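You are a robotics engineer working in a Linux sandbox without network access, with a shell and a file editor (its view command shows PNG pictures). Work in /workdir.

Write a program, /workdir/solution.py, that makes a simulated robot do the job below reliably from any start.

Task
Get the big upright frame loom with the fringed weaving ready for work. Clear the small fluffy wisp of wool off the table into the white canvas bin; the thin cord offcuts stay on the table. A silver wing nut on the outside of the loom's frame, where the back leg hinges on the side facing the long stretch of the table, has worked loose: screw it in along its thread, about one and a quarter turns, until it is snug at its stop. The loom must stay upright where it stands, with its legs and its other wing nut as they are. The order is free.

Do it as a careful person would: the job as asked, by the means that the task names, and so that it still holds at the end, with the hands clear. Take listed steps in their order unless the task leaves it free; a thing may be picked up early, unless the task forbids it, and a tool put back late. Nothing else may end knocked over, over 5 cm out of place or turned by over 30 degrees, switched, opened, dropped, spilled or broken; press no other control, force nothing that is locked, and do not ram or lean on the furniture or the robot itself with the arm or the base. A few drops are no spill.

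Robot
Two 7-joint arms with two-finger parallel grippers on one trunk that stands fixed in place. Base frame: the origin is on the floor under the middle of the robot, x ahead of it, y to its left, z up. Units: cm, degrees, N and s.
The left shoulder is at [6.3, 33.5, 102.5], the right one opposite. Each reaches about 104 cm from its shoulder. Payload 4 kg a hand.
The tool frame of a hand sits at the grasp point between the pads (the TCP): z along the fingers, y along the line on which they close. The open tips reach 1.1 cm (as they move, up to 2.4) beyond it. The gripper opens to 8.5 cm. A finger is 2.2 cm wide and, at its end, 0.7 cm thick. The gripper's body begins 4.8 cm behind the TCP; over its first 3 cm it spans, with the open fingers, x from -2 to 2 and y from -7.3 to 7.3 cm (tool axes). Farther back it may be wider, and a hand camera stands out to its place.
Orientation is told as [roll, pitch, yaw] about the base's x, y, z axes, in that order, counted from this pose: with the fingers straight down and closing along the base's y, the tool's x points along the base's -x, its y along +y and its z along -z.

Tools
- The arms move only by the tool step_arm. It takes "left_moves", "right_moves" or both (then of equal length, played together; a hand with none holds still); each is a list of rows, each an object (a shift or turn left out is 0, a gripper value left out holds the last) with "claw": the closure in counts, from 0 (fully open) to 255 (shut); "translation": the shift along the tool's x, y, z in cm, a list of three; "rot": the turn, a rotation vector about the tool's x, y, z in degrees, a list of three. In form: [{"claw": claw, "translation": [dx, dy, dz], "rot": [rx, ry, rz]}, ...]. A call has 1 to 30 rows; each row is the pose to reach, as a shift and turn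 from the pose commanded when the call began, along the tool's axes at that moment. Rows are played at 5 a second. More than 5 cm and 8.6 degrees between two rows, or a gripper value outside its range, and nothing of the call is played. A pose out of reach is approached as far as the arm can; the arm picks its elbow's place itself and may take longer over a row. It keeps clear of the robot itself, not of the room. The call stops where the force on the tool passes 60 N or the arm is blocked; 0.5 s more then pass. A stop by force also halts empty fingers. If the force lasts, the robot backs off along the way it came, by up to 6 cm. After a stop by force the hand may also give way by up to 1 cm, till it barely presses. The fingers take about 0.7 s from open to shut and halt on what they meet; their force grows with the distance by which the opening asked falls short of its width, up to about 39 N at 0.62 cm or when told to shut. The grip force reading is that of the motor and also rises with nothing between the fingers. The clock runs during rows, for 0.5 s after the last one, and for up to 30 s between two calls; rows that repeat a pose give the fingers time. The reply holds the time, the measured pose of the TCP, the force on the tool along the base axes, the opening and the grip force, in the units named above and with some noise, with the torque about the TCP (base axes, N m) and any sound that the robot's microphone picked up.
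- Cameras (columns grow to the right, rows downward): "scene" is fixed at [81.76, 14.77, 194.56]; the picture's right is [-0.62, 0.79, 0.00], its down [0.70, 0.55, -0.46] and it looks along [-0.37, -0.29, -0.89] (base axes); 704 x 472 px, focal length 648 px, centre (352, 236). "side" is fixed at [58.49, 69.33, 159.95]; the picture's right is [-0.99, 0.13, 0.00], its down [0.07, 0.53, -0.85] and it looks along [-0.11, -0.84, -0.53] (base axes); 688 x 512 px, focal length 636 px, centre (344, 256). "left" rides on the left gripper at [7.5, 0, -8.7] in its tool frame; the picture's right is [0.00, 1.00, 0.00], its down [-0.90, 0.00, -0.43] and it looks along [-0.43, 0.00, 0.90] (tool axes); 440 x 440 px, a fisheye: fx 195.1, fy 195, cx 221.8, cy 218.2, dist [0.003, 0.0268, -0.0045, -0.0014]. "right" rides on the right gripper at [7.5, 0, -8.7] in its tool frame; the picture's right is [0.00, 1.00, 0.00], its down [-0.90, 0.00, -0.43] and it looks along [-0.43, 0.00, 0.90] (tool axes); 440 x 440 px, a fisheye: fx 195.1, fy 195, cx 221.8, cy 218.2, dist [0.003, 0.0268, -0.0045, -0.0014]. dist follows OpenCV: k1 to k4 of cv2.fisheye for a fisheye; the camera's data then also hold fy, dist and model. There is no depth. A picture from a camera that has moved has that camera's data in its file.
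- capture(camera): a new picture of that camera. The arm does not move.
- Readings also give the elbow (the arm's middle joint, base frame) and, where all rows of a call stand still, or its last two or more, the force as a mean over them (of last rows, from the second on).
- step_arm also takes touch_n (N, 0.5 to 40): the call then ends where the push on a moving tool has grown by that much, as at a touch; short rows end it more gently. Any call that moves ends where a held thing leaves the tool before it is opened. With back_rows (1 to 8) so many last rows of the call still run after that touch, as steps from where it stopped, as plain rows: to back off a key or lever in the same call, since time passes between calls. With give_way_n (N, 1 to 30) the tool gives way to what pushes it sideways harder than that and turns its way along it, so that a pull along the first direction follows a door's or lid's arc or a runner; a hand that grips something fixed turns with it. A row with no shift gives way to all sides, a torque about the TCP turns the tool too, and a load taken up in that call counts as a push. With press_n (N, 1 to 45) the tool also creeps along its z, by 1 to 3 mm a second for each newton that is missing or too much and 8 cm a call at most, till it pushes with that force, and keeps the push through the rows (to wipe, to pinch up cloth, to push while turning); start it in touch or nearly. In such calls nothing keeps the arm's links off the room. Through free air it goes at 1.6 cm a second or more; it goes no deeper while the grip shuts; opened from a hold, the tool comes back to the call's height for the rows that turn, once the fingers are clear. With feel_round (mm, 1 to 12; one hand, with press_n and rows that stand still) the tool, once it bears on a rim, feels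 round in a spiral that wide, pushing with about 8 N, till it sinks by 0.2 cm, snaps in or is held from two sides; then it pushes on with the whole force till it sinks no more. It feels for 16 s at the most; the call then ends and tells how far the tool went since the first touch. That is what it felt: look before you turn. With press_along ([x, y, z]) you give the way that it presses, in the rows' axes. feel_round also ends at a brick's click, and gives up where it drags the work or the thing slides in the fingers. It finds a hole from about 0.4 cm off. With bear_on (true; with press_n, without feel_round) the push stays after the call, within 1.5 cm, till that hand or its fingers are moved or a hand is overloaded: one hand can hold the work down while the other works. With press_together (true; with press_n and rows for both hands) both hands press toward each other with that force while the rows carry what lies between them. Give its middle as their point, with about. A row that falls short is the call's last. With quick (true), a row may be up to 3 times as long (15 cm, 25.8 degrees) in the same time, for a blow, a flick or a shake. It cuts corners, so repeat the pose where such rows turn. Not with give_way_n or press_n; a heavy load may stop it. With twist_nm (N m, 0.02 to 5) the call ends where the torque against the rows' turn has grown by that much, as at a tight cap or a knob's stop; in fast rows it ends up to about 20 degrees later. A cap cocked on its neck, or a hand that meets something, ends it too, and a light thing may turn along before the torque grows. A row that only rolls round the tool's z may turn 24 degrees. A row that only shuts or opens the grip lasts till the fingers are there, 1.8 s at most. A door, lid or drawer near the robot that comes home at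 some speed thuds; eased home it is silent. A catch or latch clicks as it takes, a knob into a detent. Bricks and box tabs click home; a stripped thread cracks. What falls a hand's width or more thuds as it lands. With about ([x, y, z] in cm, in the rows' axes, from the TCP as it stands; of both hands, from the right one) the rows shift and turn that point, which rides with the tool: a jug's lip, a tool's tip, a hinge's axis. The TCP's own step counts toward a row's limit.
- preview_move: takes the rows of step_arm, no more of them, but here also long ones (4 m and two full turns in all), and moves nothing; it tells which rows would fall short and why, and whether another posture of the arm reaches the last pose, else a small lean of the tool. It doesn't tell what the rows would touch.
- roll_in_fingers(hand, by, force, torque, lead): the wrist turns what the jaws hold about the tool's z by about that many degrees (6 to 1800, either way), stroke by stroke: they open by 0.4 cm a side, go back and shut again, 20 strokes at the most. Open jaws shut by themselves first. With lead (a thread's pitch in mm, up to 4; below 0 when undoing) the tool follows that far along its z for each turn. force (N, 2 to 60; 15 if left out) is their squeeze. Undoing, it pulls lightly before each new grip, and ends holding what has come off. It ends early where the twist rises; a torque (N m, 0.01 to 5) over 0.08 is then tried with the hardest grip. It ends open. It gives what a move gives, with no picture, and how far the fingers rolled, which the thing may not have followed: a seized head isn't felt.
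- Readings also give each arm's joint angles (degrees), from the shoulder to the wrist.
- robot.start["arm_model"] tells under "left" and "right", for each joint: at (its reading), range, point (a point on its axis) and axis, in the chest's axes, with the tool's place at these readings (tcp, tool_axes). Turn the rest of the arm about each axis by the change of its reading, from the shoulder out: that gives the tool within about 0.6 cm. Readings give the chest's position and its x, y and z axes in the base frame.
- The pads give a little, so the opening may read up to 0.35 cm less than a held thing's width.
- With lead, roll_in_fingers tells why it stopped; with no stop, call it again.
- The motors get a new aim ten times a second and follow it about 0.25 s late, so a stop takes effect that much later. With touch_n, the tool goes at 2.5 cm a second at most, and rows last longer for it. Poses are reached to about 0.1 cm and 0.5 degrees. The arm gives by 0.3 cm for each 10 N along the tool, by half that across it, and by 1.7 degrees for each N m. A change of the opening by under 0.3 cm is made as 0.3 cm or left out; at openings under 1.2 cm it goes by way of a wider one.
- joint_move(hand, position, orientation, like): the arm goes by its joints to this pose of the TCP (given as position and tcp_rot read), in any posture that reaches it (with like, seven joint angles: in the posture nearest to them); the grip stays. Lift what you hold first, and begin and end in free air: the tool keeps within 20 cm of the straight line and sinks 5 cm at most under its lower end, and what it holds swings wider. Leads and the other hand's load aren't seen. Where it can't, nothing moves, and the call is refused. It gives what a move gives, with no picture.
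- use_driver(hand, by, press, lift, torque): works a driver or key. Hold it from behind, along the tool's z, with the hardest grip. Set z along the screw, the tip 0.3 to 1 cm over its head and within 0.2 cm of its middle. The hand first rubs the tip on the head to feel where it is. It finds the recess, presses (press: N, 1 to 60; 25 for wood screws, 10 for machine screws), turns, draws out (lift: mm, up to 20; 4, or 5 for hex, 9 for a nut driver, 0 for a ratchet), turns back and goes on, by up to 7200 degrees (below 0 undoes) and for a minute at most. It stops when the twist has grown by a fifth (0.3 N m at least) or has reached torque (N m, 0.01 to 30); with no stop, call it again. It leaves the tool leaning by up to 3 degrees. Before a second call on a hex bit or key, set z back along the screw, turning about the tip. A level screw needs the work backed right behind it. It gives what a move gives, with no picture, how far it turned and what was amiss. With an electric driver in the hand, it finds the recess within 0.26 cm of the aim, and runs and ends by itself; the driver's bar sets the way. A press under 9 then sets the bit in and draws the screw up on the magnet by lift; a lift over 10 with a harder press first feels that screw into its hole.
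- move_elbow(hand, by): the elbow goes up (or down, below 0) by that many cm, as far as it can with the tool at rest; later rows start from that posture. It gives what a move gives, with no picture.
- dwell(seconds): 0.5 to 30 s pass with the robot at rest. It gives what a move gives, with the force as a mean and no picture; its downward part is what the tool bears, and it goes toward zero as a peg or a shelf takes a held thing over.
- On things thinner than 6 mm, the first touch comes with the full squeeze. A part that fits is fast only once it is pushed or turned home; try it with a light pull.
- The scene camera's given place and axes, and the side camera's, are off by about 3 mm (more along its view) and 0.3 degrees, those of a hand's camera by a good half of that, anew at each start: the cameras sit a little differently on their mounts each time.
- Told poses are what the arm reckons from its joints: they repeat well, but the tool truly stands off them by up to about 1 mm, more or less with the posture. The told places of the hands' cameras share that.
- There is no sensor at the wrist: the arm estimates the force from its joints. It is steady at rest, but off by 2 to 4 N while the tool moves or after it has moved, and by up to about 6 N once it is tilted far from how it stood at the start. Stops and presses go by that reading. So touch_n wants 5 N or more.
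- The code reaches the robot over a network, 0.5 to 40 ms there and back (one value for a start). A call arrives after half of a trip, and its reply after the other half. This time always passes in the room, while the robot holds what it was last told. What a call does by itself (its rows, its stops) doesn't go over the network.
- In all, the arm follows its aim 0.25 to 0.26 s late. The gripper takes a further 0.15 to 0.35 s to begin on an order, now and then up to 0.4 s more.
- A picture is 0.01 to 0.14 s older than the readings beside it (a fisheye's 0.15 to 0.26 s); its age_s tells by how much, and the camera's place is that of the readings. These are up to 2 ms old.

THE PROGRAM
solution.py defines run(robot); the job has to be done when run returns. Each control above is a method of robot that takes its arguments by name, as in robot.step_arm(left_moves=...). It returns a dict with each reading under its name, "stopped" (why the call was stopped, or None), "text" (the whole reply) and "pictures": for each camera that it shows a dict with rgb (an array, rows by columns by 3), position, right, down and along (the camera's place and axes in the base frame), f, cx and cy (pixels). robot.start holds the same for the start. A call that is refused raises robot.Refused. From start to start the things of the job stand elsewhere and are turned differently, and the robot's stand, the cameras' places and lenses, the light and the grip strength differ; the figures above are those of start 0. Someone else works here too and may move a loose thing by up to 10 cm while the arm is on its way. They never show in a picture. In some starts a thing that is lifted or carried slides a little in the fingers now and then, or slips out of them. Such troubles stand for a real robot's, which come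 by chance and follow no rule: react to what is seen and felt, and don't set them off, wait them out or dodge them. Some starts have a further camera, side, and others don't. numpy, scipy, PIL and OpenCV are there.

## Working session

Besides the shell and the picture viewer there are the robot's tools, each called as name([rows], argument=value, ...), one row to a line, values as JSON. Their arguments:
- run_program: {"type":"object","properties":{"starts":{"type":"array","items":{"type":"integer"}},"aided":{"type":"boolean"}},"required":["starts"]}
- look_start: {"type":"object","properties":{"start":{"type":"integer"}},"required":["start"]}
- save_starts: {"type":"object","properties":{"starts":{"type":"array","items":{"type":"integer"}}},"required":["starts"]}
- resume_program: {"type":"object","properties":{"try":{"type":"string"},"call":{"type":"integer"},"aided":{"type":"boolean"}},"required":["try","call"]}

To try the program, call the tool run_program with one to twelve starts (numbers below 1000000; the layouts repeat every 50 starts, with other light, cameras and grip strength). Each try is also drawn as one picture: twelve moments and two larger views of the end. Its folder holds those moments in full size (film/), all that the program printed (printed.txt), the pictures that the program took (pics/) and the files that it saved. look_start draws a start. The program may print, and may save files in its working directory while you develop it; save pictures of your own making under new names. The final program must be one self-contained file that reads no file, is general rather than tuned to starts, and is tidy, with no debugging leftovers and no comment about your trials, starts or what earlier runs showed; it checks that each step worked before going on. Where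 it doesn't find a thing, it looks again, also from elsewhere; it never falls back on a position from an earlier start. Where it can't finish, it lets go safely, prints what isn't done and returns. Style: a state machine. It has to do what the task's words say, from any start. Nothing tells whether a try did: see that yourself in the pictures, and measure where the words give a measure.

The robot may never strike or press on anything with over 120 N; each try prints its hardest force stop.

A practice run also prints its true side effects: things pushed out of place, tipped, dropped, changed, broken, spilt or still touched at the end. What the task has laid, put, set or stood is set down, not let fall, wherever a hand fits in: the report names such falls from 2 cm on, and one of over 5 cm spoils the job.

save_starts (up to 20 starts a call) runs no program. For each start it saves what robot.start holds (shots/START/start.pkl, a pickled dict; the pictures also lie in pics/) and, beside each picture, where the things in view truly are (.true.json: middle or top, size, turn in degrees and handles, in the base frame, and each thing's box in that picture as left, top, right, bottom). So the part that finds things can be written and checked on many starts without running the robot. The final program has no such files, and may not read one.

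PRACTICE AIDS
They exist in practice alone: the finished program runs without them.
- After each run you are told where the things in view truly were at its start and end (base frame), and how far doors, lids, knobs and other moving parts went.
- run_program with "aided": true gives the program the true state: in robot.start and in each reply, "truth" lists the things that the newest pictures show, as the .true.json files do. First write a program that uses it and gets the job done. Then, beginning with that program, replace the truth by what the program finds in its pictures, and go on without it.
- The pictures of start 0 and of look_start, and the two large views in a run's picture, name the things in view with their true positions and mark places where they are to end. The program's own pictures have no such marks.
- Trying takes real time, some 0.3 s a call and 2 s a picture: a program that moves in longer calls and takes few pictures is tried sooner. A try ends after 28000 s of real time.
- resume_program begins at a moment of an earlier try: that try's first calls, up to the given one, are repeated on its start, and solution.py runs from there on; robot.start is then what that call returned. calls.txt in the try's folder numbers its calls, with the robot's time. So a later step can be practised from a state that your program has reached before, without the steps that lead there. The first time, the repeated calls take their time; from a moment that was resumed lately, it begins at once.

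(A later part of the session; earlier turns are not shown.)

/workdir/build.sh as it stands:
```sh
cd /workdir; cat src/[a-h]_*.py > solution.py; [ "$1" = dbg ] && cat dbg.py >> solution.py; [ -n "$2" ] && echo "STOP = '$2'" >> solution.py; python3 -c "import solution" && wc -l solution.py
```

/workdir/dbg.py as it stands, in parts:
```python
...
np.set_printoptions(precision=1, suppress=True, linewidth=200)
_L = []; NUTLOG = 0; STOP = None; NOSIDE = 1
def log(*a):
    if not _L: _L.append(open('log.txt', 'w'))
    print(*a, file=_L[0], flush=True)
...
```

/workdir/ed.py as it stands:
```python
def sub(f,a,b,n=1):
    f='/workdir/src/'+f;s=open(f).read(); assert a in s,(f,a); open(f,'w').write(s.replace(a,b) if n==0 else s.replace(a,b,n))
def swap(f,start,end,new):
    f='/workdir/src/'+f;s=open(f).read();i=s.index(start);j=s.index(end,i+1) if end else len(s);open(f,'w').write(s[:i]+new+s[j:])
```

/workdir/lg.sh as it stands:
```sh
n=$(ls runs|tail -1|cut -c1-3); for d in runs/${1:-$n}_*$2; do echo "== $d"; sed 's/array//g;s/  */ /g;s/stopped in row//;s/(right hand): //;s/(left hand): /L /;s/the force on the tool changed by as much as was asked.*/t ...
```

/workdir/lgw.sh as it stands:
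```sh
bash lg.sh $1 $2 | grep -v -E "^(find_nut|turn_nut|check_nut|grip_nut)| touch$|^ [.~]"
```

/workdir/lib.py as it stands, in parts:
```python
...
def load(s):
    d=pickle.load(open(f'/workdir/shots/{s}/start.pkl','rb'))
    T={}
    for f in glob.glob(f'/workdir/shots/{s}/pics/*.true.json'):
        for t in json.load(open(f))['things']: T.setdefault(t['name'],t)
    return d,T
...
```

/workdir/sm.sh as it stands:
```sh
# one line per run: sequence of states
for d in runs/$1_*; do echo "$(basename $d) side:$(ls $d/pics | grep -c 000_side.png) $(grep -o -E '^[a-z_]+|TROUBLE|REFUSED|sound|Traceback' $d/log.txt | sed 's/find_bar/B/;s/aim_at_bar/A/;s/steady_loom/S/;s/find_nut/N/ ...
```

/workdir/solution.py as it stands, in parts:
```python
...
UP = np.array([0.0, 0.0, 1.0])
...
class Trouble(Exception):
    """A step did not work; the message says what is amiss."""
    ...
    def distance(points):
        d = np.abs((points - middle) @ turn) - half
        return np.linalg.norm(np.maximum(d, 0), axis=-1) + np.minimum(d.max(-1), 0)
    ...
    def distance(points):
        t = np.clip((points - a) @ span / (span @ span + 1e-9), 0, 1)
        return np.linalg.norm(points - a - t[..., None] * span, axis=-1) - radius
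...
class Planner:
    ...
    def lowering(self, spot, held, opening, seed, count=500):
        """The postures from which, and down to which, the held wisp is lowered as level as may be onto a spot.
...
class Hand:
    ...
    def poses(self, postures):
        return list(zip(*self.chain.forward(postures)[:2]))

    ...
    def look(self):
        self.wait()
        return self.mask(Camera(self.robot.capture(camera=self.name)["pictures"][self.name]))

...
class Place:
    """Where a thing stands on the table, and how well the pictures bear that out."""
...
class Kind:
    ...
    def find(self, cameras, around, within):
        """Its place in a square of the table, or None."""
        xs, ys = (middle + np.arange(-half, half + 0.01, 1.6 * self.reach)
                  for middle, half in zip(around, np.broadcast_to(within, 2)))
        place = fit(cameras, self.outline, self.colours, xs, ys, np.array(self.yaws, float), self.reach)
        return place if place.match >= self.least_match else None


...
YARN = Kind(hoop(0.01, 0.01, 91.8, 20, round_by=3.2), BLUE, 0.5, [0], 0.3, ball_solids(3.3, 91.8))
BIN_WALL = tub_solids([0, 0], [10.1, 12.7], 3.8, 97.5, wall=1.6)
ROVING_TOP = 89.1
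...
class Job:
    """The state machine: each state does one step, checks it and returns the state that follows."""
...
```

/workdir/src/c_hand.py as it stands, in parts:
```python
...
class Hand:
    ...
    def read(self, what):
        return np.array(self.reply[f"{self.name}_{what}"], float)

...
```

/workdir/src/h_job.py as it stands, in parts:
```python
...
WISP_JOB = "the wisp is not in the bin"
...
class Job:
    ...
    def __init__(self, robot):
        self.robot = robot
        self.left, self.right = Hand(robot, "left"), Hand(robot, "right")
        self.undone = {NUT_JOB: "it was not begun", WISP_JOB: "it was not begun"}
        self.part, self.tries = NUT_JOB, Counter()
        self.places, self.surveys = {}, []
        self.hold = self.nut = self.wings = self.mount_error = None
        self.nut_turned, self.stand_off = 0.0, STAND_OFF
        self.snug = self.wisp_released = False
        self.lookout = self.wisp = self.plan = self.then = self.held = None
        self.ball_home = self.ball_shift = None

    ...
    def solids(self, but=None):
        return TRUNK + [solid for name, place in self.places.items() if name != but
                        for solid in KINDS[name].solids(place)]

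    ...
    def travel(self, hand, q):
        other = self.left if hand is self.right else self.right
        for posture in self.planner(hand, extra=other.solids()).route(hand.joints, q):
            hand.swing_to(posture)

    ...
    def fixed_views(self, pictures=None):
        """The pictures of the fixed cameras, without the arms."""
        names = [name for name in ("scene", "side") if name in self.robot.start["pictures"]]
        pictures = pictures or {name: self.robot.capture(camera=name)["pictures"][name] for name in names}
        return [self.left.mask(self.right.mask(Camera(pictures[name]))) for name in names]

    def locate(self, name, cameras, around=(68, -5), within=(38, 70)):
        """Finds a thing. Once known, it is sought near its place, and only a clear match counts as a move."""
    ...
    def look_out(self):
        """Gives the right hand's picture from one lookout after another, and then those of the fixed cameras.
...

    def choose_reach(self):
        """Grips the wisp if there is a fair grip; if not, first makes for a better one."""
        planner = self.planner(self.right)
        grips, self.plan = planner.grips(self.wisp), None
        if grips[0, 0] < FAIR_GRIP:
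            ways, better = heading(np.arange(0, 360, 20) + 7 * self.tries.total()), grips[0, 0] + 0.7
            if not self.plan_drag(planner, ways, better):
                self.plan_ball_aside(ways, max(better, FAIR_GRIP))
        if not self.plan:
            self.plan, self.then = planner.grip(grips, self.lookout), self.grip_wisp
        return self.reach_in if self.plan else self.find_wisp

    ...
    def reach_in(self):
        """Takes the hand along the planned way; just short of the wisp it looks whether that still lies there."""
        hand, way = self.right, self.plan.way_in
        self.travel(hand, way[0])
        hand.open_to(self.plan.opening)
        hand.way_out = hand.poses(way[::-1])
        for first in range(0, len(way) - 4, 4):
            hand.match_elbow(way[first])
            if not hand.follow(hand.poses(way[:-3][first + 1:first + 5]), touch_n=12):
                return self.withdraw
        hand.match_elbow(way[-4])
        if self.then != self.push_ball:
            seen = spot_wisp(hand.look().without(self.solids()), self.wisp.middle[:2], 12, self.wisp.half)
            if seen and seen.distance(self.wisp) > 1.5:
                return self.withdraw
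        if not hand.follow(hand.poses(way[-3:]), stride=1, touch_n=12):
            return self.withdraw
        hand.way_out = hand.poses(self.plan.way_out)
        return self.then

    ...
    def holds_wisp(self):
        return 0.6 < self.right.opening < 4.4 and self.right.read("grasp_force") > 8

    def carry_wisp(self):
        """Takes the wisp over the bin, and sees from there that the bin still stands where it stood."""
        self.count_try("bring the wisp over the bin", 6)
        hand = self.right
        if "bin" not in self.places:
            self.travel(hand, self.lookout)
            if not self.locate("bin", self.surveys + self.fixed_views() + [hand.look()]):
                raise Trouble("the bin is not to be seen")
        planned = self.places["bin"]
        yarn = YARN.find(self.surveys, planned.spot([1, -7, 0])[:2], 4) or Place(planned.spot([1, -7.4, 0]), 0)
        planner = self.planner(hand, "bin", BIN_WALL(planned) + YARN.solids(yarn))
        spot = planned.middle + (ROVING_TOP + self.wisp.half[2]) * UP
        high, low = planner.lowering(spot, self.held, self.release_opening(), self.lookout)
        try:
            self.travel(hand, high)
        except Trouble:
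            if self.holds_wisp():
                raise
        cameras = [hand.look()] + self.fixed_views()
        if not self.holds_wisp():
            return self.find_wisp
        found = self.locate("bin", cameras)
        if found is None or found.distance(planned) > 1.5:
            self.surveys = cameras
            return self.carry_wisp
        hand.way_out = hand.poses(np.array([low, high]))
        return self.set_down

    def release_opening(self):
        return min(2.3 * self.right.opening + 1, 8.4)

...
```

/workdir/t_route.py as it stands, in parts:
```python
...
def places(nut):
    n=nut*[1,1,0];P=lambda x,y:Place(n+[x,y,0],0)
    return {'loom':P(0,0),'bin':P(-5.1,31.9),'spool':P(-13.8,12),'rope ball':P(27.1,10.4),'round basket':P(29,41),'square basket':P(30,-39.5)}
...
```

```bash
cd /workdir; bash sm.sh 053; grep -E "^(grip_wisp|carry_wisp|drag)" runs/053*/log.txt | cut -c15-150; cat runs/053*/printed.txt
```

```text
053_start112 side:1 BASNgtcgtcgtcgtc|FrwFr(drag)wFrGCDkFb  [-0.2, 0.02, 0.0] 345.9 241.7 136.0 -0.1 
053_start1232 side:1 BASNgtcgtcggtcgtc|Fr(drag)wFr(drag)wFrGFrGFrGCDkFb  [0.36, -0.28, 0.0] 333.4 221.6 129.7 -0.1 
053_start128922 side:1 BASNgtcgtcgtcgtc|FrGFrGCDkFb  [-0.14, 0.04, 0.0] 337.6 222.7 125.9 -0.1 
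053_start402225 side:1 BASNgtcgtcgtcgtc|FrGCDkFb  [-0.08, -0.03, 0.0] 331.8 217.3 128.0 -0.1 
053_start577027 side:1 BASNgtcgtcgtcgtc|FrGCDkFb  [0.17, -0.21, 0.0] 337.4 224.6 128.6 -0.1 
053_start77783 side:1 BASNgtcgtcgtcgtc|FrGCDkFb  [-0.0, -0.05, 0.0] 341.6 225.1 132.9 -0.1 
112/log.txt:drag_wisp #166 t282 cpu0  true [76.7, -20.5, 76.1] -164.0 0
112/log.txt:grip_wisp #186 t317 cpu0 at [ 76.5 -15.1  89.5] w1.80 true [73.9, -15.4, 87.6] 175.0 27
112/log.txt:carry_wisp #192 t326 cpu3 at [ 51.5  19.1 107.4] w1.80 true [50.4, 16.7, 105.7] -105.0 3
1232/log.txt:drag_wisp #154 t238 cpu0  true [81.0, -24.4, 75.9] -139.0 0
1232/log.txt:drag_wisp #168 t289 cpu0  true [81.7, -23.4, 76.1] -140.0 0
1232/log.txt:grip_wisp #191 t358 cpu0 at [ 86.7 -20.6  92.5] w5.00 true [83.7, -23.9, 76.1] -124.0 0
1232/log.txt:grip_wisp #212 t396 cpu0 at [ 87.1 -20.2  87.3] w5.04 true [86.7, -24.3, 76.1] -97.0 0
1232/log.txt:grip_wisp #230 t424 cpu0 at [ 86.6 -20.3  88.8] w1.80 true [88.7, -22.7, 87.5] -57.0 7
1232/log.txt:carry_wisp #236 t435 cpu3 at [ 56.5  17.5 107.2] w1.76 true [57.1, 19.4, 104.1] 64.0 24
128922/log.txt:grip_wisp #159 t219 cpu0 at [ 79.7 -14.7  90.2] w4.96 true [86.0, -18.9, 76.1] 178.0 0
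128922/log.txt:grip_wisp #179 t250 cpu0 at [ 84.3 -16.   89. ] w1.88 true [86.2, -18.0, 87.8] 129.0 12
128922/log.txt:carry_wisp #186 t268 cpu5 at [ 52.4  17.7 107.1] w1.80 true [52.1, 19.5, 104.6] -75.0 17
402225/log.txt:grip_wisp #157 t219 cpu0 at [ 77.9 -20.4  89.5] w1.85 true [78.2, -21.2, 87.4] -180.0 25
402225/log.txt:carry_wisp #163 t230 cpu3 at [ 51.5  13.  107.3] w1.76 true [51.5, 13.3, 105.1] -65.0 10
577027/log.txt:grip_wisp #161 t224 cpu0 at [ 74.7 -22.9  91.6] w2.31 true [75.2, -24.5, 90.1] -119.0 21
577027/log.txt:carry_wisp #167 t240 cpu3 at [ 46.1  18.3 107.2] w2.31 true [46.1, 18.8, 104.9] 98.0 20
77783/log.txt:grip_wisp #158 t227 cpu0 at [ 85.5 -24.4  89.5] w1.87 true [86.4, -25.4, 87.7] -28.0 20
77783/log.txt:carry_wisp #164 t237 cpu3 at [ 55.7  13.2 107.3] w1.79 true [55.4, 13.6, 105.1] 64.0 20
```

```bash
cd /workdir; bash lg.sh 053 start1232 | grep -v "^ \.\|^check_nut" | cut -c1-140; bash lgw.sh 053 start112 | sed -n 4,10p
```

```text
== runs/053_start1232
find_bar #10 t17 cpu3 err [0.35, 0.08, 0.0]
aim_at_bar #13 t20 err [0.36, -0.28, 0.0]
find_nut #51 t59 cpu3 [61.5, -14.61, 112.81] wg -156 turned 0 true 450.0 [61.3, -14.3, 112.8]
grip_nut #56 t65 w0.97 so 2.75 at [ 61.4 -11.7 112.7]
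turn_nut #62 t72 wg -51 turned 105 true 333.4 [61.4, -14.3, 112.7]
grip_nut #70 t83 w0.97 so 2.75 at [ 61.4 -11.7 112.7]
turn_nut #76 t91 wg -120 turned 216 true 221.6 [61.4, -14.3, 112.7]
grip_nut #86 t104 w3.24 so 2.95 at [ 61.5 -9.1 112.8]
grip_nut #91 t110 w0.97 so 2.95 at [ 61.5 -11.7 112.7]
turn_nut #96 t117 wg -201 turned 315 true 129.7 [61.4, -14.3, 112.7]
 ~ 104 left loom leg [48.3] F [ 2.8 -1.6 -2.9] [ 0.6 -1.7 -2.2] T [-6.5 2.3 -5.4]
 ~ 104 right loom leg [48.3] F [ 2.8 -1.6 -2.9] [ 0.6 -1.7 -2.2] T [-6.5 2.3 -5.4]
grip_nut #104 t125 w0.97 so 2.95 at [ 61.4 -11.7 112.6]
turn_nut #121 t143 wg -56 turned 460 true -0.1 [61.3, -14.3, 112.7]
find_wisp #147 t195 cpu5 [ 81.7 -17. ] 56 m0.96 lit15 true [81.3, -17.9, 76.1] -124.0 0
choose_reach #147 t195 cpu37 w7.7 drag_wisp room [1.5 1.6 1.4 1.9 3. 4. ]
reach_in #153 t236 
drag_wisp #154 t238 true [81.0, -24.4, 75.9] -139.0 0
withdraw #155 t240 
find_wisp #160 t244 [ 81.3 -23.3] 38 m0.97 lit4 true [80.9, -24.2, 76.1] -139.0 0
choose_reach #160 t244 cpu50 w8.4 drag_wisp room [2.2 2.5 2.8 3. 3.7 4.5]
reach_in #167 t287 
drag_wisp #168 t289 true [81.7, -23.4, 76.1] -140.0 0
withdraw #169 t291 
find_wisp #174 t297 [ 81.8 -22.8] 41 m0.97 lit0 true [81.7, -23.4, 76.1] -140.0 0
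choose_reach #174 t297 cpu56 w8.3 grip_wisp room [0.8 1. 1.2 1.3 2. 2.5]
reach_in #183 t347 
grip_wisp #191 t358 at [ 86.7 -20.6 92.5] w5.00 true [83.7, -23.9, 76.1] -124.0 0
find_wisp #196 t367 [ 84. -23.] 57 m0.97 lit3 true [83.7, -23.9, 76.1] -124.0 0
choose_reach #196 t367 cpu4 w8.1 grip_wisp room [1.2 1.8 2.3 2.9 3.6 4.2]
reach_in #204 t385 
 ! 208 step_arm  1 the held thing left the tool; the commanded pose is now the measured one
grip_wisp #212 t396 at [ 87.1 -20.2 87.3] w5.04 true [86.7, -24.3, 76.1] -97.0 0
find_wisp #217 t401 [ 87. -23.4] 84 m0.97 lit0 true [86.7, -24.3, 76.1] -97.0 0
choose_reach #217 t401 cpu4 w7.0 grip_wisp room [1.9 2.3 3. 3.4 4. 4.6]
reach_in #224 t418 
 ! 228 step_arm  1 the held thing left the tool; the commanded pose is now the measured one
grip_wisp #230 t424 at [ 86.6 -20.3 88.8] w1.80 true [88.7, -22.7, 87.5] -57.0 7
carry_wisp #236 t435 cpu3 at [ 56.5 17.5 107.2] w1.76 true [57.1, 19.4, 104.1] 64.0 24
 ! 238 step_arm  5 touch
 ! 240 step_arm  6 touch
set_down #243 t449 at [ 56.5 17.5 107. ] w5.00 true [57.0, 19.1, 90.2] 67.0 0
find_wisp #259 t470 cpu2 true [57.0, 19.1, 90.2] 67.0 0
return_ball #259 t470 
find_wisp #145 t190 cpu5 [ 74.5 -20.3] 18 m0.94 lit2 true [73.8, -20.1, 76.1] -165.0 0
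choose_reach #145 t190 cpu47 w8.4 drag_wisp room [1.7 1.8 1.3 1.6 2.1 3. ]
reach_in #152 t232 
withdraw #153 t234 
find_wisp #158 t238 [ 74.3 -20.5] 16 m0.95 lit1 true [73.7, -20.2, 76.1] -165.0 0
choose_reach #158 t238 cpu43 w8.4 drag_wisp room [1.7 1.6 1. 1.2 2.3 3.3]
reach_in #165 t280 
```

```bash
cd /workdir; cat > t_mv.py <<'E'
from lib import *
import re,os
n=0
for d in sorted(glob.glob('runs/0[345]*')):
    if not os.path.exists(d+'/log.txt'): continue
    s=int(d.split('start')[1].split('_')[0]);L=open(d+'/log.txt').read()
    m=re.search(r'\n(find_wisp).* true (\[[^]]*\])',L)
    if not m or not os.path.exists(f'shots/{s%50}'): continue
    T=load(s%50)[1]
    if 'wisp of wool' not in T: continue
    n+=1;e=np.array(eval(m.group(2)))-T['wisp of wool']['centre']
    if np.abs(e).max()>.5: print(d,e)
    la=re.search(r'look_around.*bin\[([^]]*)\]',L)
    if la:
        e=np.array(la.group(1).split(),float)-np.array(T['left wing nut']['pivot'][:2])-[-5.1,31.9]
        if np.abs(e).max()>2: print(d,'bin',e)
print(n)
E
python3 t_mv.py
```

```text
50
```

```bash
cd /workdir; bash build.sh dbg; cat >> solution.py <<'E'
_fw, _cw = Job.find_wisp, Job.carry_wisp
def fw(self):
    r = _fw(self)
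    if self.tries['pick up the wisp'] == 1: self.wisp.middle = self.wisp.middle + [-3, 7, 0]
    return r
def cw(self):
    if self.tries['bring the wisp over the bin'] == 0: self.places['bin'] = Place(self.places['bin'].middle + [6, -7, 0], 0)
    return _cw(self)
Job.find_wisp, Job.carry_wisp = fw, cw
E
```

```text
1526 solution.py
```

run_program(starts=[31404,88811], aided=true)

```text
start 31404: the program ran to its end; ended at 309 s after 208 calls; force stops 0; side effects: none; picture: runs/054_start31404/film.png
truly, at the start (base frame, cm): wisp of wool middle [88.7, -17.7, 76.1], turned 100.0 degrees; left wing nut middle [61.4, -13.8, 112.8], turned to 450.0 degrees (shut 0.0, open 450.0); chunky yarn ball middle [57.2, 10.2, 91.8], turned -90.0 degrees; frame loom middle [56.8, -37.5, 102.8], turned -90.0 degrees
truly, at the end (base frame, cm): wisp of wool middle [56.7, 17.7, 90.2], turned 160.0 degrees; left wing nut middle [61.3, -13.7, 112.7], turned to -0.0 degrees (shut 0.0, open 450.0); chunky yarn ball middle [57.2, 9.8, 91.8], turned -86.0 degrees; left loom leg middle [69.0, -14.8, 95.0], turned to 48.2 degrees (shut 0.0, open 80.0); coil of white roving middle [56.6, 14.8, 82.5], turned -90.0 degrees; canvas storage bin middle [57.1, 17.8, 86.5], turned -90.0 degrees; bundle of black silk middle [84.7, 22.9, 96.4], turned -110.0 degrees; cotton warp spool middle [47.6, -2.3, 82.5], turned -90.0 degrees; bundle of olive silk middle [93.4, 17.0, 97.6], turned -70.0 degrees; cord offcut middle [64.1, -0.2, 75.4]; bamboo cane middle [48.0, 3.3, 75.6], turned -90.0 degrees; cord offcut middle [66.8, -1.5, 75.3]; cord offcut middle [71.8, 5.2, 75.1]; cord offcut middle [62.1, -5.5, 75.4]; cord offcut middle [58.8, -6.7, 75.4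]; cord offcut middle [69.1, -3.6, 75.5]
truly, parts that move: left wing nut turns from 0 (shut) to 450 (open) degrees: 450 at the start, -0.2 to 450 on the way, -0 at the end; left loom leg turns from 0 (shut) to 80 (open) degrees: 48 at the start, 48 to 48.4 on the way, 48.2 at the end; right loom leg turns from 0 (shut) to 80 (open) degrees: 48 at the start, 47.8 to 48.4 on the way, 48.2 at the end; right wing nut turns from 0 (shut) to 450 (open) degrees: 120 at the start, 120 to 120 on the way, 120 at the end

start 88811: the program ran to its end; ended at 323 s after 213 calls; force stops 0; side effects: none; picture: runs/054_start88811/film.png
truly, at the start (base frame, cm): wisp of wool middle [72.7, -30.6, 76.1], turned -92.0 degrees; left wing nut middle [56.4, -23.8, 112.8], turned to 450.0 degrees (shut 0.0, open 450.0); chunky yarn ball middle [52.2, 0.2, 91.8], turned -90.0 degrees; frame loom middle [51.8, -47.5, 102.8], turned -90.0 degrees; cotton fringe cord middle [37.2, -33.1, 80.8]; cotton fringe cord middle [37.0, -31.3, 80.3]; cotton fringe cord middle [37.3, -34.0, 81.0]; cotton fringe cord middle [36.8, -29.3, 79.8]; left loom leg middle [64.0, -24.9, 95.0], turned to 48.0 degrees (shut 0.0, open 80.0)
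truly, at the end (base frame, cm): wisp of wool middle [51.5, 8.0, 90.2], turned 135.0 degrees; left wing nut middle [56.4, -23.8, 112.7], turned to -0.0 degrees (shut 0.0, open 450.0); chunky yarn ball middle [52.2, 0.2, 91.8], turned -90.0 degrees; left loom leg middle [64.1, -24.9, 95.0], turned to 48.4 degrees (shut 0.0, open 80.0); coil of white roving middle [51.6, 4.8, 82.5], turned -90.0 degrees; canvas storage bin middle [52.1, 7.8, 86.5], turned -90.0 degrees; bundle of black silk middle [79.6, 12.9, 96.4], turned -110.0 degrees; cotton warp spool middle [42.6, -12.3, 82.5], turned -90.0 degrees; bundle of olive silk middle [88.4, 7.0, 97.6], turned -70.0 degrees; cord offcut middle [59.1, -10.2, 75.4]; bamboo cane middle [43.0, -6.7, 75.6], turned -90.0 degrees; cord offcut middle [61.8, -11.5, 75.3]; cord offcut middle [57.1, -15.5, 75.4]; cord offcut middle [66.8, -4.8, 75.1]; cord offcut middle [53.8, -16.7, 75.4]; cord offcut middle [64.1, -13.6, 75.5]
truly, parts that move: left wing nut turns from 0 (shut) to 450 (open) degrees: 450 at the start, -0.1 to 450 on the way, -0 at the end; left loom leg turns from 0 (shut) to 80 (open) degrees: 48 at the start, 48 to 48.4 on the way, 48.4 at the end; right loom leg turns from 0 (shut) to 80 (open) degrees: 48 at the start, 48 to 48.4 on the way, 48.4 at the end; right wing nut turns from 0 (shut) to 450 (open) degrees: 120 at the start, 120 to 120 on the way, 120 at the end
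```

```bash
cd /workdir; bash sm.sh 054; bash lgw.sh 054 | cut -c1-130; cat runs/054*/printed.txt
```

```text
054_start31404 side:1 BASNgtcgtcgtcgtc|FrwFrGCCCCDkFb  [-0.03, 0.04, 0.0] 342.2 232.5 131.5 -0.1 
054_start88811 side:1 BASNgtcgtcgtcgtc|FrGFrGCCDkFb  [-0.38, -0.06, 0.0] 339.5 232.4 133.3 -0.1 
== runs/054_start31404
find_bar #10 t16 cpu2 err [-0.03, 0.05, 0.0]
aim_at_bar #13 t19 err [-0.03, 0.04, 0.0]
find_wisp #143 t190 cpu5 [ 85.3 -10.1] 101 m0.93 lit4 true [88.7, -17.7, 76.1] 100.0 0
choose_reach #143 t190 cpu17 w8.2 drag_wisp room [1.2 1.3 1.3 1.7 2.2 3. ]
reach_in #150 t220 
withdraw #151 t222 
find_wisp #156 t228 [ 88.6 -17.5] 100 m0.95 lit0 true [88.7, -17.7, 76.1] 100.0 0
choose_reach #156 t228 cpu3 w7.1 grip_wisp room [1.2 2. 2.5 3. 3.9 4.4]
reach_in #163 t244 
grip_wisp #169 t252 at [ 88. -15.7 88.8] w1.76 true [88.8, -16.1, 87.1] 130.0 17
carry_wisp #175 t263 cpu3 at [ 63. 10.8 107.1] w1.76 true [63.1, 10.6, 105.1] -125.0 16
carry_wisp #179 t268 at [ 62.5 10.3 107.2] w1.72 true [62.8, 10.6, 105.2] -73.0 15
carry_wisp #183 t273 at [ 63. 10.7 107.2] w1.72 true [63.0, 10.6, 105.2] -122.0 13
carry_wisp #187 t280 at [ 57. 16.5 107. ] w1.72 true [57.0, 17.1, 105.2] 162.0 25
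set_down #194 t294 at [ 57. 16.4 107.1] w4.91 true [56.7, 17.7, 90.2] 160.0 0
find_wisp #206 t307 cpu2 true [56.7, 17.7, 90.2] 160.0 0
return_ball #206 t307 
== runs/054_start88811
find_bar #11 t19 cpu4 err [-0.38, 0.09, 0.0]
aim_at_bar #14 t22 err [-0.38, -0.06, 0.0]
find_wisp #145 t200 cpu5 [ 69.9 -23.1] 85 m0.89 lit0 true [72.7, -30.6, 76.1] -92.0 0
choose_reach #145 t200 cpu4 w6.7 grip_wisp room [2.3 2.9 3.2 3.1 3.2 3.6]
reach_in #152 t219 
grip_wisp #159 t228 at [ 71. -17.9 88.3] w4.99 true [72.7, -30.6, 76.1] -92.0 0
find_wisp #164 t237 [ 72.9 -30.3] 83 m0.95 lit2 true [72.7, -30.6, 76.1] -92.0 0
choose_reach #164 t237 cpu4 w6.3 grip_wisp room [1.2 1.4 1. 1.2 1.7 2.2]
reach_in #173 t260 
grip_wisp #179 t268 at [ 78.8 -26.4 88.8] w1.95 true [79.0, -27.0, 87.1] -63.0 15
carry_wisp #185 t283 cpu3 at [ 57.3 2.1 106.9] w1.91 true [57.7, 2.2, 105.2] 138.0 16
carry_wisp #189 t285 at [ 50.8 8.2 106.9] w1.91 true [51.1, 8.2, 105.2] 133.0 15
set_down #196 t300 at [ 50.8 8.1 106.9] w5.38 true [51.5, 8.0, 90.2] 135.0 0
find_wisp #211 t320 cpu2 true [51.5, 8.0, 90.2] 135.0 0
return_ball #211 t320 
```

```bash
cd /workdir; cat > /tmp/e.py <<'E'
from ed import *
sub('h_job.py','''            self.wisp_released = False
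            return self.choose_reach
''','''            self.wisp_released = False
            return self.choose_reach if "bin" in self.places else self.find_bin
''')
sub('h_job.py','''    def choose_reach(self):''','''    def find_bin(self):
        """Looks for the bin from all lookouts, where the looks so far have not shown it."""
        self.surveys += self.look_out()
        if not self.locate("bin", self.surveys):
            raise Trouble("the bin is not to be seen")
        return self.choose_reach

    def choose_reach(self):''')
swap('h_job.py','''        hand = self.right
        if "bin" not in self.places:''','''    def release_opening''','''        hand, planned = self.right, self.places["bin"]
        yarn = YARN.find(self.surveys, planned.spot([1, -7, 0])[:2], 4) or Place(planned.spot([1, -7.4, 0]), 0)
        planner = self.planner(hand, "bin", BIN_WALL(planned) + YARN.solids(yarn))
        spot = planned.middle + (ROVING_TOP + self.wisp.half[2]) * UP
        high, low = planner.lowering(spot, self.held, self.release_opening(), self.lookout)
        for posture in (high, self.lookout, high):
            cameras = self.carry_to(posture)
            if not self.holds_wisp():
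                return self.find_wisp
            if self.locate("bin", cameras) and self.places["bin"].distance(planned) > 1.5:
                self.surveys = cameras
                return self.carry_wisp
            if self.places["bin"] is not planned and posture is high:
                hand.way_out = hand.poses(np.array([low, high]))
                return self.set_down
        return self.carry_wisp

    def carry_to(self, q):
        """Travels with the wisp and gives the pictures from there; the move also ends where the wisp slips out."""
        try:
            self.travel(self.right, q)
        except Trouble:
            if self.holds_wisp():
                raise
        return [self.right.look()] + self.fixed_views()

''')
E
PYTHONPATH=. python3 /tmp/e.py; bash build.sh dbg; cat >> solution.py <<'E'
import pickle
def _survey(self):
    n=np.array([56.4,-14.3,0]);P=lambda x,y:Place(n+[x,y,0],0)
    self.places={'loom':P(0,0),'bin':P(-5.1,31.9),'spool':P(-13.8,12),'rope ball':P(27.1,10.4),'round basket':P(29,41),'square basket':P(30,-39.5)}
    self.held=(np.eye(3),np.zeros(3));self.part=WISP_JOB;self.surveys=self.fixed_views()
    return self.find_wisp
Job.survey=_survey
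_run=run
def run(robot):
    print(list(robot.start), list(robot.start['pictures']))
    robot.start.setdefault('arm_model', pickle.load(open('/workdir/shots/22/start.pkl','rb'))['arm_model']) if 'arm_model' not in robot.start else 0
    _run(robot)
E
```

```text
1534 solution.py
```

resume_program(try="050_start128922", call=173, aided=true)

```text
start 128922: the program ran to its end; ended at 339 s after 65 calls; force stops 0; side effects: none; picture: runs/055_start128922/film.png
truly, at the start (base frame, cm): wisp of wool middle [84.9, -16.8, 76.1], turned -158.0 degrees; left wing nut middle [56.4, -13.8, 112.8], turned to 450.0 degrees (shut 0.0, open 450.0); frame loom middle [51.8, -37.5, 102.8], turned -90.0 degrees; chunky yarn ball middle [52.2, 10.2, 91.8], turned -90.0 degrees; left loom leg middle [64.0, -14.9, 95.0], turned to 48.0 degrees (shut 0.0, open 80.0); canvas storage bin middle [52.1, 17.8, 86.5], turned -90.0 degrees; coil of white roving middle [51.6, 14.8, 82.5], turned -90.0 degrees
truly, at the end (base frame, cm): wisp of wool middle [52.8, 17.6, 91.0], turned 110.0 degrees; left wing nut middle [58.5, -13.8, 112.1], turned to 222.4 degrees (shut 0.0, open 450.0); chunky yarn ball middle [52.2, 10.2, 91.8], turned -90.0 degrees; left loom leg middle [66.8, -15.0, 94.6], turned to 52.8 degrees (shut 0.0, open 80.0); coil of white roving middle [51.6, 14.8, 82.5], turned -90.0 degrees; canvas storage bin middle [52.1, 17.8, 86.5], turned -90.0 degrees; bundle of black silk middle [79.7, 22.9, 96.4], turned -110.0 degrees; cotton warp spool middle [42.6, -2.3, 82.5], turned -90.0 degrees; bundle of olive silk middle [88.4, 17.0, 97.6], turned -70.0 degrees; cord offcut middle [59.1, -0.2, 75.4]; bamboo cane middle [43.0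, 3.3, 75.6], turned -90.0 degrees; cord offcut middle [61.8, -1.5, 75.3]; cord offcut middle [66.8, 5.2, 75.1]; cord offcut middle [57.1, -5.5, 75.4]; cord offcut middle [53.8, -6.7, 75.4]; cord offcut middle [64.1, -3.6, 75.5]
truly, parts that move: left wing nut turns from 0 (shut) to 450 (open) degrees: 450 at the start, 222.4 to 450 on the way, 222.4 at the end; left loom leg turns from 0 (shut) to 80 (open) degrees: 48 at the start, 46.8 to 52.8 on the way, 52.8 at the end; right loom leg turns from 0 (shut) to 80 (open) degrees: 48 at the start, 48 to 52.8 on the way, 52.8 at the end
['stopped', 'text', 'time', 'left_position', 'left_tcp_rot', 'left_wrist_force', 'left_wrist_torque', 'left_width', 'left_grasp_force', 'left_joint angles', 'left_elbow', 'right_position', 'right_tcp_rot', 'right_wrist_force', 'right_wrist_torque', 'right_width', 'right_grasp_force', 'right_joint angles', 'right_elbow', 'chest position', 'chest axes', 'taken', 'truth', 'pictures', 'arm_model'] ['scene']
Not done: the wing nut is not screwed home (it was not begun).
```

```bash
cd /workdir; bash lgw.sh | cut -c1-130
```

```text
== runs/055_start128922
find_wisp #6 t232 [ 76.8 -23.6] 81 m0.92 lit278 true [76.7, -22.9, 76.9] -103.0 90
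choose_reach #6 t232 cpu3 w5.1 grip_wisp room [1.9 2.2 2.4 2.2 2.4 3.3]
reach_in #14 t251 
withdraw #15 t254 
find_wisp #20 t259 [ 76.8 -23.6] 84 m0.92 lit203 true [76.7, -22.9, 76.9] -103.0 90
choose_reach #20 t259 cpu4 w4.8 grip_wisp room [1.9 2.2 2.2 2.3 3.2 4.3]
reach_in #28 t278 
grip_wisp #33 t284 at [ 80.3 -22.8 87.5] w1.04 true [80.7, -23.6, 86.5] -66.0 88
carry_wisp #39 t298 cpu3 at [ 52.4 17.4 107. ] w1.04 true [52.4, 17.9, 105.8] 108.0 97
set_down #46 t312 at [ 52.4 17.3 107.1] w3.44 true [52.8, 17.6, 91.0] 110.0 90
find_wisp #63 t337 cpu4 true [52.8, 17.6, 91.0] 110.0 90
return_ball #63 t337 
```

```bash
cd /workdir; cat > /tmp/e.py <<'E'
from ed import *
sub('h_job.py','seen.distance(self.wisp) > 1.5','seen.distance(self.wisp) > 2.5')
E
PYTHONPATH=. python3 /tmp/e.py; sed -i 's/NOSIDE = 1/NOSIDE = 0/' dbg.py; bash build.sh dbg; python3 -c "
import glob
d={int(x.split('start')[1])%50 for x in glob.glob('runs/04[89]*')+glob.glob('runs/05*')}
print(sorted(set(range(40))-d))"
```

```text
1534 solution.py
[6, 10, 13, 23, 26, 28, 31, 34, 36, 37, 38]
```

run_program(starts=[640006,19910,333313,720023,45526,987628], aided=true)

```text
start 640006: the program ran to its end; ended at 269 s after 190 calls; force stops 0; side effects: none; picture: runs/056_start640006/film.png
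truly, at the start (base frame, cm): wisp of wool middle [74.6, -8.4, 76.1], turned -85.0 degrees; left wing nut middle [61.4, -18.8, 112.8], turned to 450.0 degrees (shut 0.0, open 450.0); frame loom middle [56.8, -42.5, 102.8], turned -90.0 degrees; chunky yarn ball middle [57.2, 5.2, 91.8], turned -90.0 degrees; cotton warp spool middle [47.6, -7.3, 82.5], turned -90.0 degrees
truly, at the end (base frame, cm): wisp of wool middle [55.9, 13.7, 90.2], turned 64.0 degrees; left wing nut middle [61.7, -18.7, 112.6], turned to -0.0 degrees (shut 0.0, open 450.0); chunky yarn ball middle [57.2, 5.4, 91.8], turned -90.0 degrees; left loom leg middle [69.5, -19.9, 94.9], turned to 49.0 degrees (shut 0.0, open 80.0); coil of white roving middle [56.6, 9.8, 82.5], turned -90.0 degrees; canvas storage bin middle [57.1, 12.8, 86.5], turned -90.0 degrees; bundle of black silk middle [84.7, 17.9, 96.4], turned -110.0 degrees; cotton warp spool middle [47.6, -7.3, 82.5], turned -90.0 degrees; bundle of olive silk middle [93.4, 12.0, 97.6], turned -70.0 degrees; cord offcut middle [64.1, -5.2, 75.4]; bamboo cane middle [48.0, -1.7, 75.6], turned -90.0 degrees; cord offcut middle [66.8, -6.5, 75.3]; cord offcut middle [71.8, 0.2, 75.1]; cord offcut middle [62.1, -10.5, 75.4]; cord offcut middle [69.1, -8.6, 75.5]; cord offcut middle [58.8, -11.7, 75.4]
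truly, parts that move: left wing nut turns from 0 (shut) to 450 (open) degrees: 450 at the start, -0.1 to 450 on the way, -0 at the end; left loom leg turns from 0 (shut) to 80 (open) degrees: 48 at the start, 47.6 to 49 on the way, 49 at the end; right loom leg turns from 0 (shut) to 80 (open) degrees: 48 at the start, 48 to 49 on the way, 49 at the end; right wing nut turns from 0 (shut) to 450 (open) degrees: 120 at the start, 120 to 120 on the way, 120 at the end

start 19910: the program ran to its end; ended at 277 s after 194 calls; force stops 0; side effects: none; picture: runs/056_start19910/film.png
truly, at the start (base frame, cm): wisp of wool middle [81.6, -20.0, 76.1], turned -179.0 degrees; left wing nut middle [56.4, -13.8, 112.8], turned to 450.0 degrees (shut 0.0, open 450.0); frame loom middle [51.8, -37.5, 102.8], turned -90.0 degrees; chunky yarn ball middle [52.2, 10.2, 91.8], turned -90.0 degrees; left loom leg middle [64.0, -14.9, 95.0], turned to 48.0 degrees (shut 0.0, open 80.0); cotton fringe cord middle [37.3, -24.0, 81.0]; cotton fringe cord middle [37.2, -23.1, 80.8]; cotton fringe cord middle [37.0, -21.3, 80.3]; cotton fringe cord middle [37.1, -26.1, 80.9]; cotton fringe cord middle [36.8, -19.3, 79.8]; canvas storage bin middle [52.1, 17.8, 86.5], turned -90.0 degrees; coil of white roving middle [51.6, 14.8, 82.5], turned -90.0 degrees
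truly, at the end (base frame, cm): wisp of wool middle [51.0, 18.1, 90.2], turned -66.0 degrees; left wing nut middle [56.4, -13.8, 112.8], turned to -0.0 degrees (shut 0.0, open 450.0); chunky yarn ball middle [52.2, 10.2, 91.8], turned -90.0 degrees; left loom leg middle [64.1, -14.9, 95.0], turned to 48.1 degrees (shut 0.0, open 80.0); coil of white roving middle [51.6, 14.8, 82.5], turned -90.0 degrees; canvas storage bin middle [52.1, 17.8, 86.5], turned -90.0 degrees; bundle of black silk middle [79.7, 22.9, 96.4], turned -110.0 degrees; cotton warp spool middle [42.6, -2.3, 82.5], turned -90.0 degrees; bundle of olive silk middle [88.4, 17.0, 97.6], turned -70.0 degrees; cord offcut middle [59.1, -0.2, 75.4]; bamboo cane middle [43.0, 3.3, 75.6], turned -90.0 degrees; cord offcut middle [61.8, -1.5, 75.3]; cord offcut middle [57.1, -5.5, 75.4]; cord offcut middle [66.8, 5.2, 75.1]; cord offcut middle [53.8, -6.7, 75.4]; cord offcut middle [64.1, -3.6, 75.5]
truly, parts that move: left wing nut turns from 0 (shut) to 450 (open) degrees: 450 at the start, -0.1 to 450 on the way, -0 at the end; left loom leg turns from 0 (shut) to 80 (open) degrees: 48 at the start, 48 to 48.1 on the way, 48.1 at the end; right loom leg turns from 0 (shut) to 80 (open) degrees: 48 at the start, 48 to 48.1 on the way, 48.1 at the end; right wing nut turns from 0 (shut) to 450 (open) degrees: 120 at the start, 120 to 120 on the way, 120 at the end

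start 333313: the program ran to its end; ended at 270 s after 189 calls; force stops 0; side effects: none; picture: runs/056_start333313/film.png
truly, at the start (base frame, cm): wisp of wool middle [66.0, -3.8, 76.1], turned -63.0 degrees; left wing nut middle [51.4, -13.8, 112.8], turned to 450.0 degrees (shut 0.0, open 450.0); frame loom middle [46.8, -37.5, 102.8], turned -90.0 degrees; chunky yarn ball middle [47.2, 10.2, 91.8], turned -90.0 degrees; left loom leg middle [59.0, -14.9, 95.0], turned to 48.0 degrees (shut 0.0, open 80.0); canvas storage bin middle [47.1, 17.8, 86.5], turned -90.0 degrees; coil of white roving middle [46.6, 14.8, 82.5], turned -90.0 degrees; cotton fringe cord middle [32.2, -23.1, 80.8]; cotton fringe cord middle [32.3, -24.0, 81.0]; cotton warp spool middle [37.6, -2.3, 82.5], turned -90.0 degrees; cotton fringe cord middle [32.0, -21.3, 80.3]; cotton fringe cord middle [31.8, -19.3, 79.8]; cotton fringe cord middle [32.1, -26.1, 80.9]
truly, at the end (base frame, cm): wisp of wool middle [45.7, 17.6, 90.2], turned 66.0 degrees; left wing nut middle [51.4, -13.8, 112.7], turned to -0.0 degrees (shut 0.0, open 450.0); chunky yarn ball middle [47.2, 10.2, 91.8], turned -90.0 degrees; left loom leg middle [59.2, -14.8, 94.9], turned to 48.6 degrees (shut 0.0, open 80.0); coil of white roving middle [46.6, 14.8, 82.5], turned -90.0 degrees; canvas storage bin middle [47.1, 17.8, 86.5], turned -90.0 degrees; bundle of black silk middle [74.7, 22.9, 96.4], turned -110.0 degrees; cotton warp spool middle [37.6, -2.3, 82.5], turned -90.0 degrees; bundle of olive silk middle [83.4, 17.1, 97.6], turned -70.0 degrees; cord offcut middle [54.1, -0.2, 75.4]; bamboo cane middle [38.0, 3.3, 75.6], turned -90.0 degrees; cord offcut middle [56.8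, -1.5, 75.3]; cord offcut middle [52.1, -5.4, 75.4]; cord offcut middle [61.8, 5.2, 75.1]; cord offcut middle [48.8, -6.7, 75.4]; cord offcut middle [59.1, -3.6, 75.5]
truly, parts that move: left wing nut turns from 0 (shut) to 450 (open) degrees: 450 at the start, -0.2 to 450 on the way, -0 at the end; left loom leg turns from 0 (shut) to 80 (open) degrees: 48 at the start, 48 to 48.6 on the way, 48.6 at the end; right loom leg turns from 0 (shut) to 80 (open) degrees: 48 at the start, 48 to 48.6 on the way, 48.6 at the end; right wing nut turns from 0 (shut) to 450 (open) degrees: 120 at the start, 120 to 120 on the way, 120 at the end

start 720023: the program ran to its end; ended at 382 s after 233 calls; force stops 0; side effects: none; picture: runs/056_start720023/film.png
truly, at the start (base frame, cm): wisp of wool middle [100.1, -11.2, 76.1], turned -147.0 degrees; left wing nut middle [61.4, -18.8, 112.8], turned to 450.0 degrees (shut 0.0, open 450.0); chunky yarn ball middle [57.2, 5.2, 91.8], turned -90.0 degrees; frame loom middle [56.8, -42.5, 102.8], turned -90.0 degrees; cotton warp spool middle [47.6, -7.3, 82.5], turned -90.0 degrees
truly, at the end (base frame, cm): wisp of wool middle [56.5, 12.4, 90.2], turned -71.0 degrees; left wing nut middle [61.1, -18.7, 112.7], turned to -0.0 degrees (shut 0.0, open 450.0); left loom leg middle [68.8, -19.7, 95.0], turned to 48.1 degrees (shut 0.0, open 80.0); chunky yarn ball middle [57.2, 5.2, 91.8], turned -90.0 degrees; bundle of black silk middle [84.7, 17.9, 96.4], turned -110.0 degrees; bundle of olive silk middle [93.4, 12.0, 97.6], turned -70.0 degrees; coil of white roving middle [56.6, 9.8, 82.5], turned -90.0 degrees; canvas storage bin middle [57.1, 12.8, 86.5], turned -90.0 degrees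; cord offcut middle [69.1, -8.6, 75.5]; cord offcut middle [66.8, -6.5, 75.3]; cord offcut middle [64.1, -5.2, 75.4]; cord offcut middle [71.8, 0.2, 75.1]; ball of cotton rope middle [88.7, -11.2, 80.7], turned -87.0 degrees; cotton warp spool middle [47.6, -7.3, 82.5], turned -90.0 degrees; cord offcut middle [62.1, -10.5, 75.4]; cord offcut middle [58.8, -11.7, 75.4]
truly, parts that move: left wing nut turns from 0 (shut) to 450 (open) degrees: 450 at the start, -0.1 to 450 on the way, -0 at the end; left loom leg turns from 0 (shut) to 80 (open) degrees: 48 at the start, 48 to 48.1 on the way, 48.1 at the end; right loom leg turns from 0 (shut) to 80 (open) degrees: 48 at the start, 48 to 48.1 on the way, 48.1 at the end; right wing nut turns from 0 (shut) to 450 (open) degrees: 120 at the start, 120 to 120 on the way, 120 at the end

start 45526: the program ran to its end; ended at 283 s after 194 calls; force stops 0; side effects: none; picture: runs/056_start45526/film.png
truly, at the start (base frame, cm): wisp of wool middle [71.1, -28.3, 76.1], turned 104.0 degrees; left wing nut middle [56.4, -18.8, 112.8], turned to 450.0 degrees (shut 0.0, open 450.0); chunky yarn ball middle [52.2, 5.2, 91.8], turned -90.0 degrees; frame loom middle [51.8, -42.5, 102.8], turned -90.0 degrees; left loom leg middle [64.0, -19.9, 95.0], turned to 48.0 degrees (shut 0.0, open 80.0); canvas storage bin middle [52.1, 12.8, 86.5], turned -90.0 degrees; coil of white roving middle [51.6, 9.8, 82.5], turned -90.0 degrees
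truly, at the end (base frame, cm): wisp of wool middle [51.2, 12.2, 90.2], turned -102.0 degrees; left wing nut middle [56.0, -18.8, 112.7], turned to -0.0 degrees (shut 0.0, open 450.0); chunky yarn ball middle [52.2, 5.2, 91.8], turned -90.0 degrees; left loom leg middle [63.8, -19.8, 94.9], turned to 48.8 degrees (shut 0.0, open 80.0); coil of white roving middle [51.6, 9.8, 82.5], turned -90.0 degrees; canvas storage bin middle [52.1, 12.8, 86.5], turned -90.0 degrees; bundle of black silk middle [79.7, 17.9, 96.4], turned -110.0 degrees; cotton warp spool middle [42.6, -7.3, 82.5], turned -90.0 degrees; bundle of olive silk middle [88.4, 12.0, 97.6], turned -70.0 degrees; cord offcut middle [59.1, -5.2, 75.4]; bamboo cane middle [43.0, -1.7, 75.6], turned -90.0 degrees; cord offcut middle [61.8, -6.5, 75.3]; cord offcut middle [66.8, 0.2, 75.1]; cord offcut middle [57.1, -10.5, 75.4]; cord offcut middle [53.8, -11.7, 75.4]; cord offcut middle [64.1, -8.6, 75.5]
truly, parts that move: left wing nut turns from 0 (shut) to 450 (open) degrees: 450 at the start, -0.2 to 450 on the way, -0 at the end; left loom leg turns from 0 (shut) to 80 (open) degrees: 48 at the start, 47.8 to 48.8 on the way, 48.8 at the end; right loom leg turns from 0 (shut) to 80 (open) degrees: 48 at the start, 48 to 48.8 on the way, 48.8 at the end; right wing nut turns from 0 (shut) to 450 (open) degrees: 120 at the start, 120 to 120 on the way, 120 at the end

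start 987628: the program ran to its end; ended at 270 s after 191 calls; force stops 0; side effects: none; picture: runs/056_start987628/film.png
truly, at the start (base frame, cm): wisp of wool middle [78.6, -18.3, 76.1], turned -166.0 degrees; left wing nut middle [56.4, -13.8, 112.8], turned to 450.0 degrees (shut 0.0, open 450.0); frame loom middle [51.8, -37.5, 102.8], turned -90.0 degrees; chunky yarn ball middle [52.2, 10.2, 91.8], turned -90.0 degrees; left loom leg middle [64.0, -14.9, 95.0], turned to 48.0 degrees (shut 0.0, open 80.0); cotton fringe cord middle [37.2, -23.1, 80.8]; cotton fringe cord middle [37.3, -24.0, 81.0]; cotton fringe cord middle [37.0, -21.3, 80.3]; cotton fringe cord middle [37.1, -26.1, 80.9]; cotton fringe cord middle [36.8, -19.3, 79.8]; canvas storage bin middle [52.1, 17.8, 86.5], turned -90.0 degrees; coil of white roving middle [51.6, 14.8, 82.5], turned -90.0 degrees
truly, at the end (base frame, cm): wisp of wool middle [50.9, 18.1, 90.2], turned -65.0 degrees; left wing nut middle [56.4, -13.7, 112.7], turned to -0.0 degrees (shut 0.0, open 450.0); chunky yarn ball middle [52.2, 10.2, 91.8], turned -90.0 degrees; left loom leg middle [64.1, -14.8, 94.9], turned to 48.5 degrees (shut 0.0, open 80.0); coil of white roving middle [51.6, 14.8, 82.5], turned -90.0 degrees; canvas storage bin middle [52.1, 17.8, 86.5], turned -90.0 degrees; bundle of black silk middle [79.7, 22.9, 96.4], turned -110.0 degrees; cotton warp spool middle [42.6, -2.3, 82.5], turned -90.0 degrees; bundle of olive silk middle [88.4, 17.0, 97.6], turned -70.0 degrees; cord offcut middle [59.1, -0.2, 75.4]; bamboo cane middle [43.0, 3.3, 75.6], turned -90.0 degrees; cord offcut middle [61.8, -1.5, 75.3]; cord offcut middle [66.8, 5.2, 75.1]; cord offcut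 middle [57.1, -5.5, 75.4]; cord offcut middle [64.1, -3.6, 75.5]; cord offcut middle [53.8, -6.7, 75.4]
truly, parts that move: left wing nut turns from 0 (shut) to 450 (open) degrees: 450 at the start, -0.1 to 450 on the way, -0 at the end; left loom leg turns from 0 (shut) to 80 (open) degrees: 48 at the start, 48 to 48.5 on the way, 48.5 at the end; right loom leg turns from 0 (shut) to 80 (open) degrees: 48 at the start, 48 to 48.5 on the way, 48.5 at the end; right wing nut turns from 0 (shut) to 450 (open) degrees: 120 at the start, 120 to 120 on the way, 120 at the end
```

```bash
cd /workdir; bash sm.sh 056; grep -E "^(grip_wisp|drag|push)" runs/056*/log.txt | cut -c15-150; cat runs/056*/printed.txt
```

```text
056_start19910 side:1 BASNgtcgtcgtcgtc|FrGCDkFb  [0.1, -0.07, 0.0] 336.8 221.7 126.9 -0.1 
056_start333313 side:1 BASNgtcgtcgtcgtc|FrGCDkFb  [0.32, -0.06, 0.0] 334.7 225.3 128.7 -0.1 
056_start45526 side:1 BASNgtcgtcgtcgtc|FrGCDkFb  [-0.17, -0.1, 0.0] 332.5 223.7 128.6 -0.1 
056_start640006 side:1 BASNgtcgtcgtcgtc|FrGCDkFb  [-0.09, 0.04, 0.0] 344.5 241.1 135.8 -0.1 
056_start720023 side:1 BASNgtcgtcgtcgtc|Fr(push)wFrGCDkFbr(push)wb  [-0.27, -0.05, 0.0] 342.5 232.8 133.3 -0.1 
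056_start987628 side:1 BASNgtcgtcgtcgtc|FrGCDkFb  [-0.37, -0.02, 0.0] 338.7 228.4 128.1 -0.1 
19910/log.txt:grip_wisp #160 t221 cpu0 at [ 78.3 -17.5  89.4] w1.85 true [79.8, -19.4, 88.1] 137.0 11
333313/log.txt:grip_wisp #157 t223 cpu0 at [65.4 -3.3 89.3] w1.79 true [65.4, -3.1, 87.7] -52.0 11
45526/log.txt:grip_wisp #162 t232 cpu0 at [ 78.9 -28.9  90.5] w2.05 true [79.1, -28.7, 88.6] 116.0 19
640006/log.txt:grip_wisp #158 t219 cpu0 at [75.6 -7.6 89.3] w2.24 true [76.1, -7.8, 87.7] -70.0 9
720023/log.txt:push_ball #152 t244 cpu0  ball [83.1 -3.6] true [83.1, -4.2, 80.7] -84.0 0
720023/log.txt:grip_wisp #175 t288 cpu0 at [ 95.  -11.5  89.3] w1.89 true [96.3, -11.9, 87.9] -176.0 13
720023/log.txt:push_ball #223 t372 cpu0  ball [88.1 -8.5] true [88.7, -11.2, 80.7] -87.0 0
987628/log.txt:grip_wisp #158 t218 cpu0 at [ 76.2 -14.4  89.5] w2.40 true [76.7, -15.3, 87.8] -179.0 16
```

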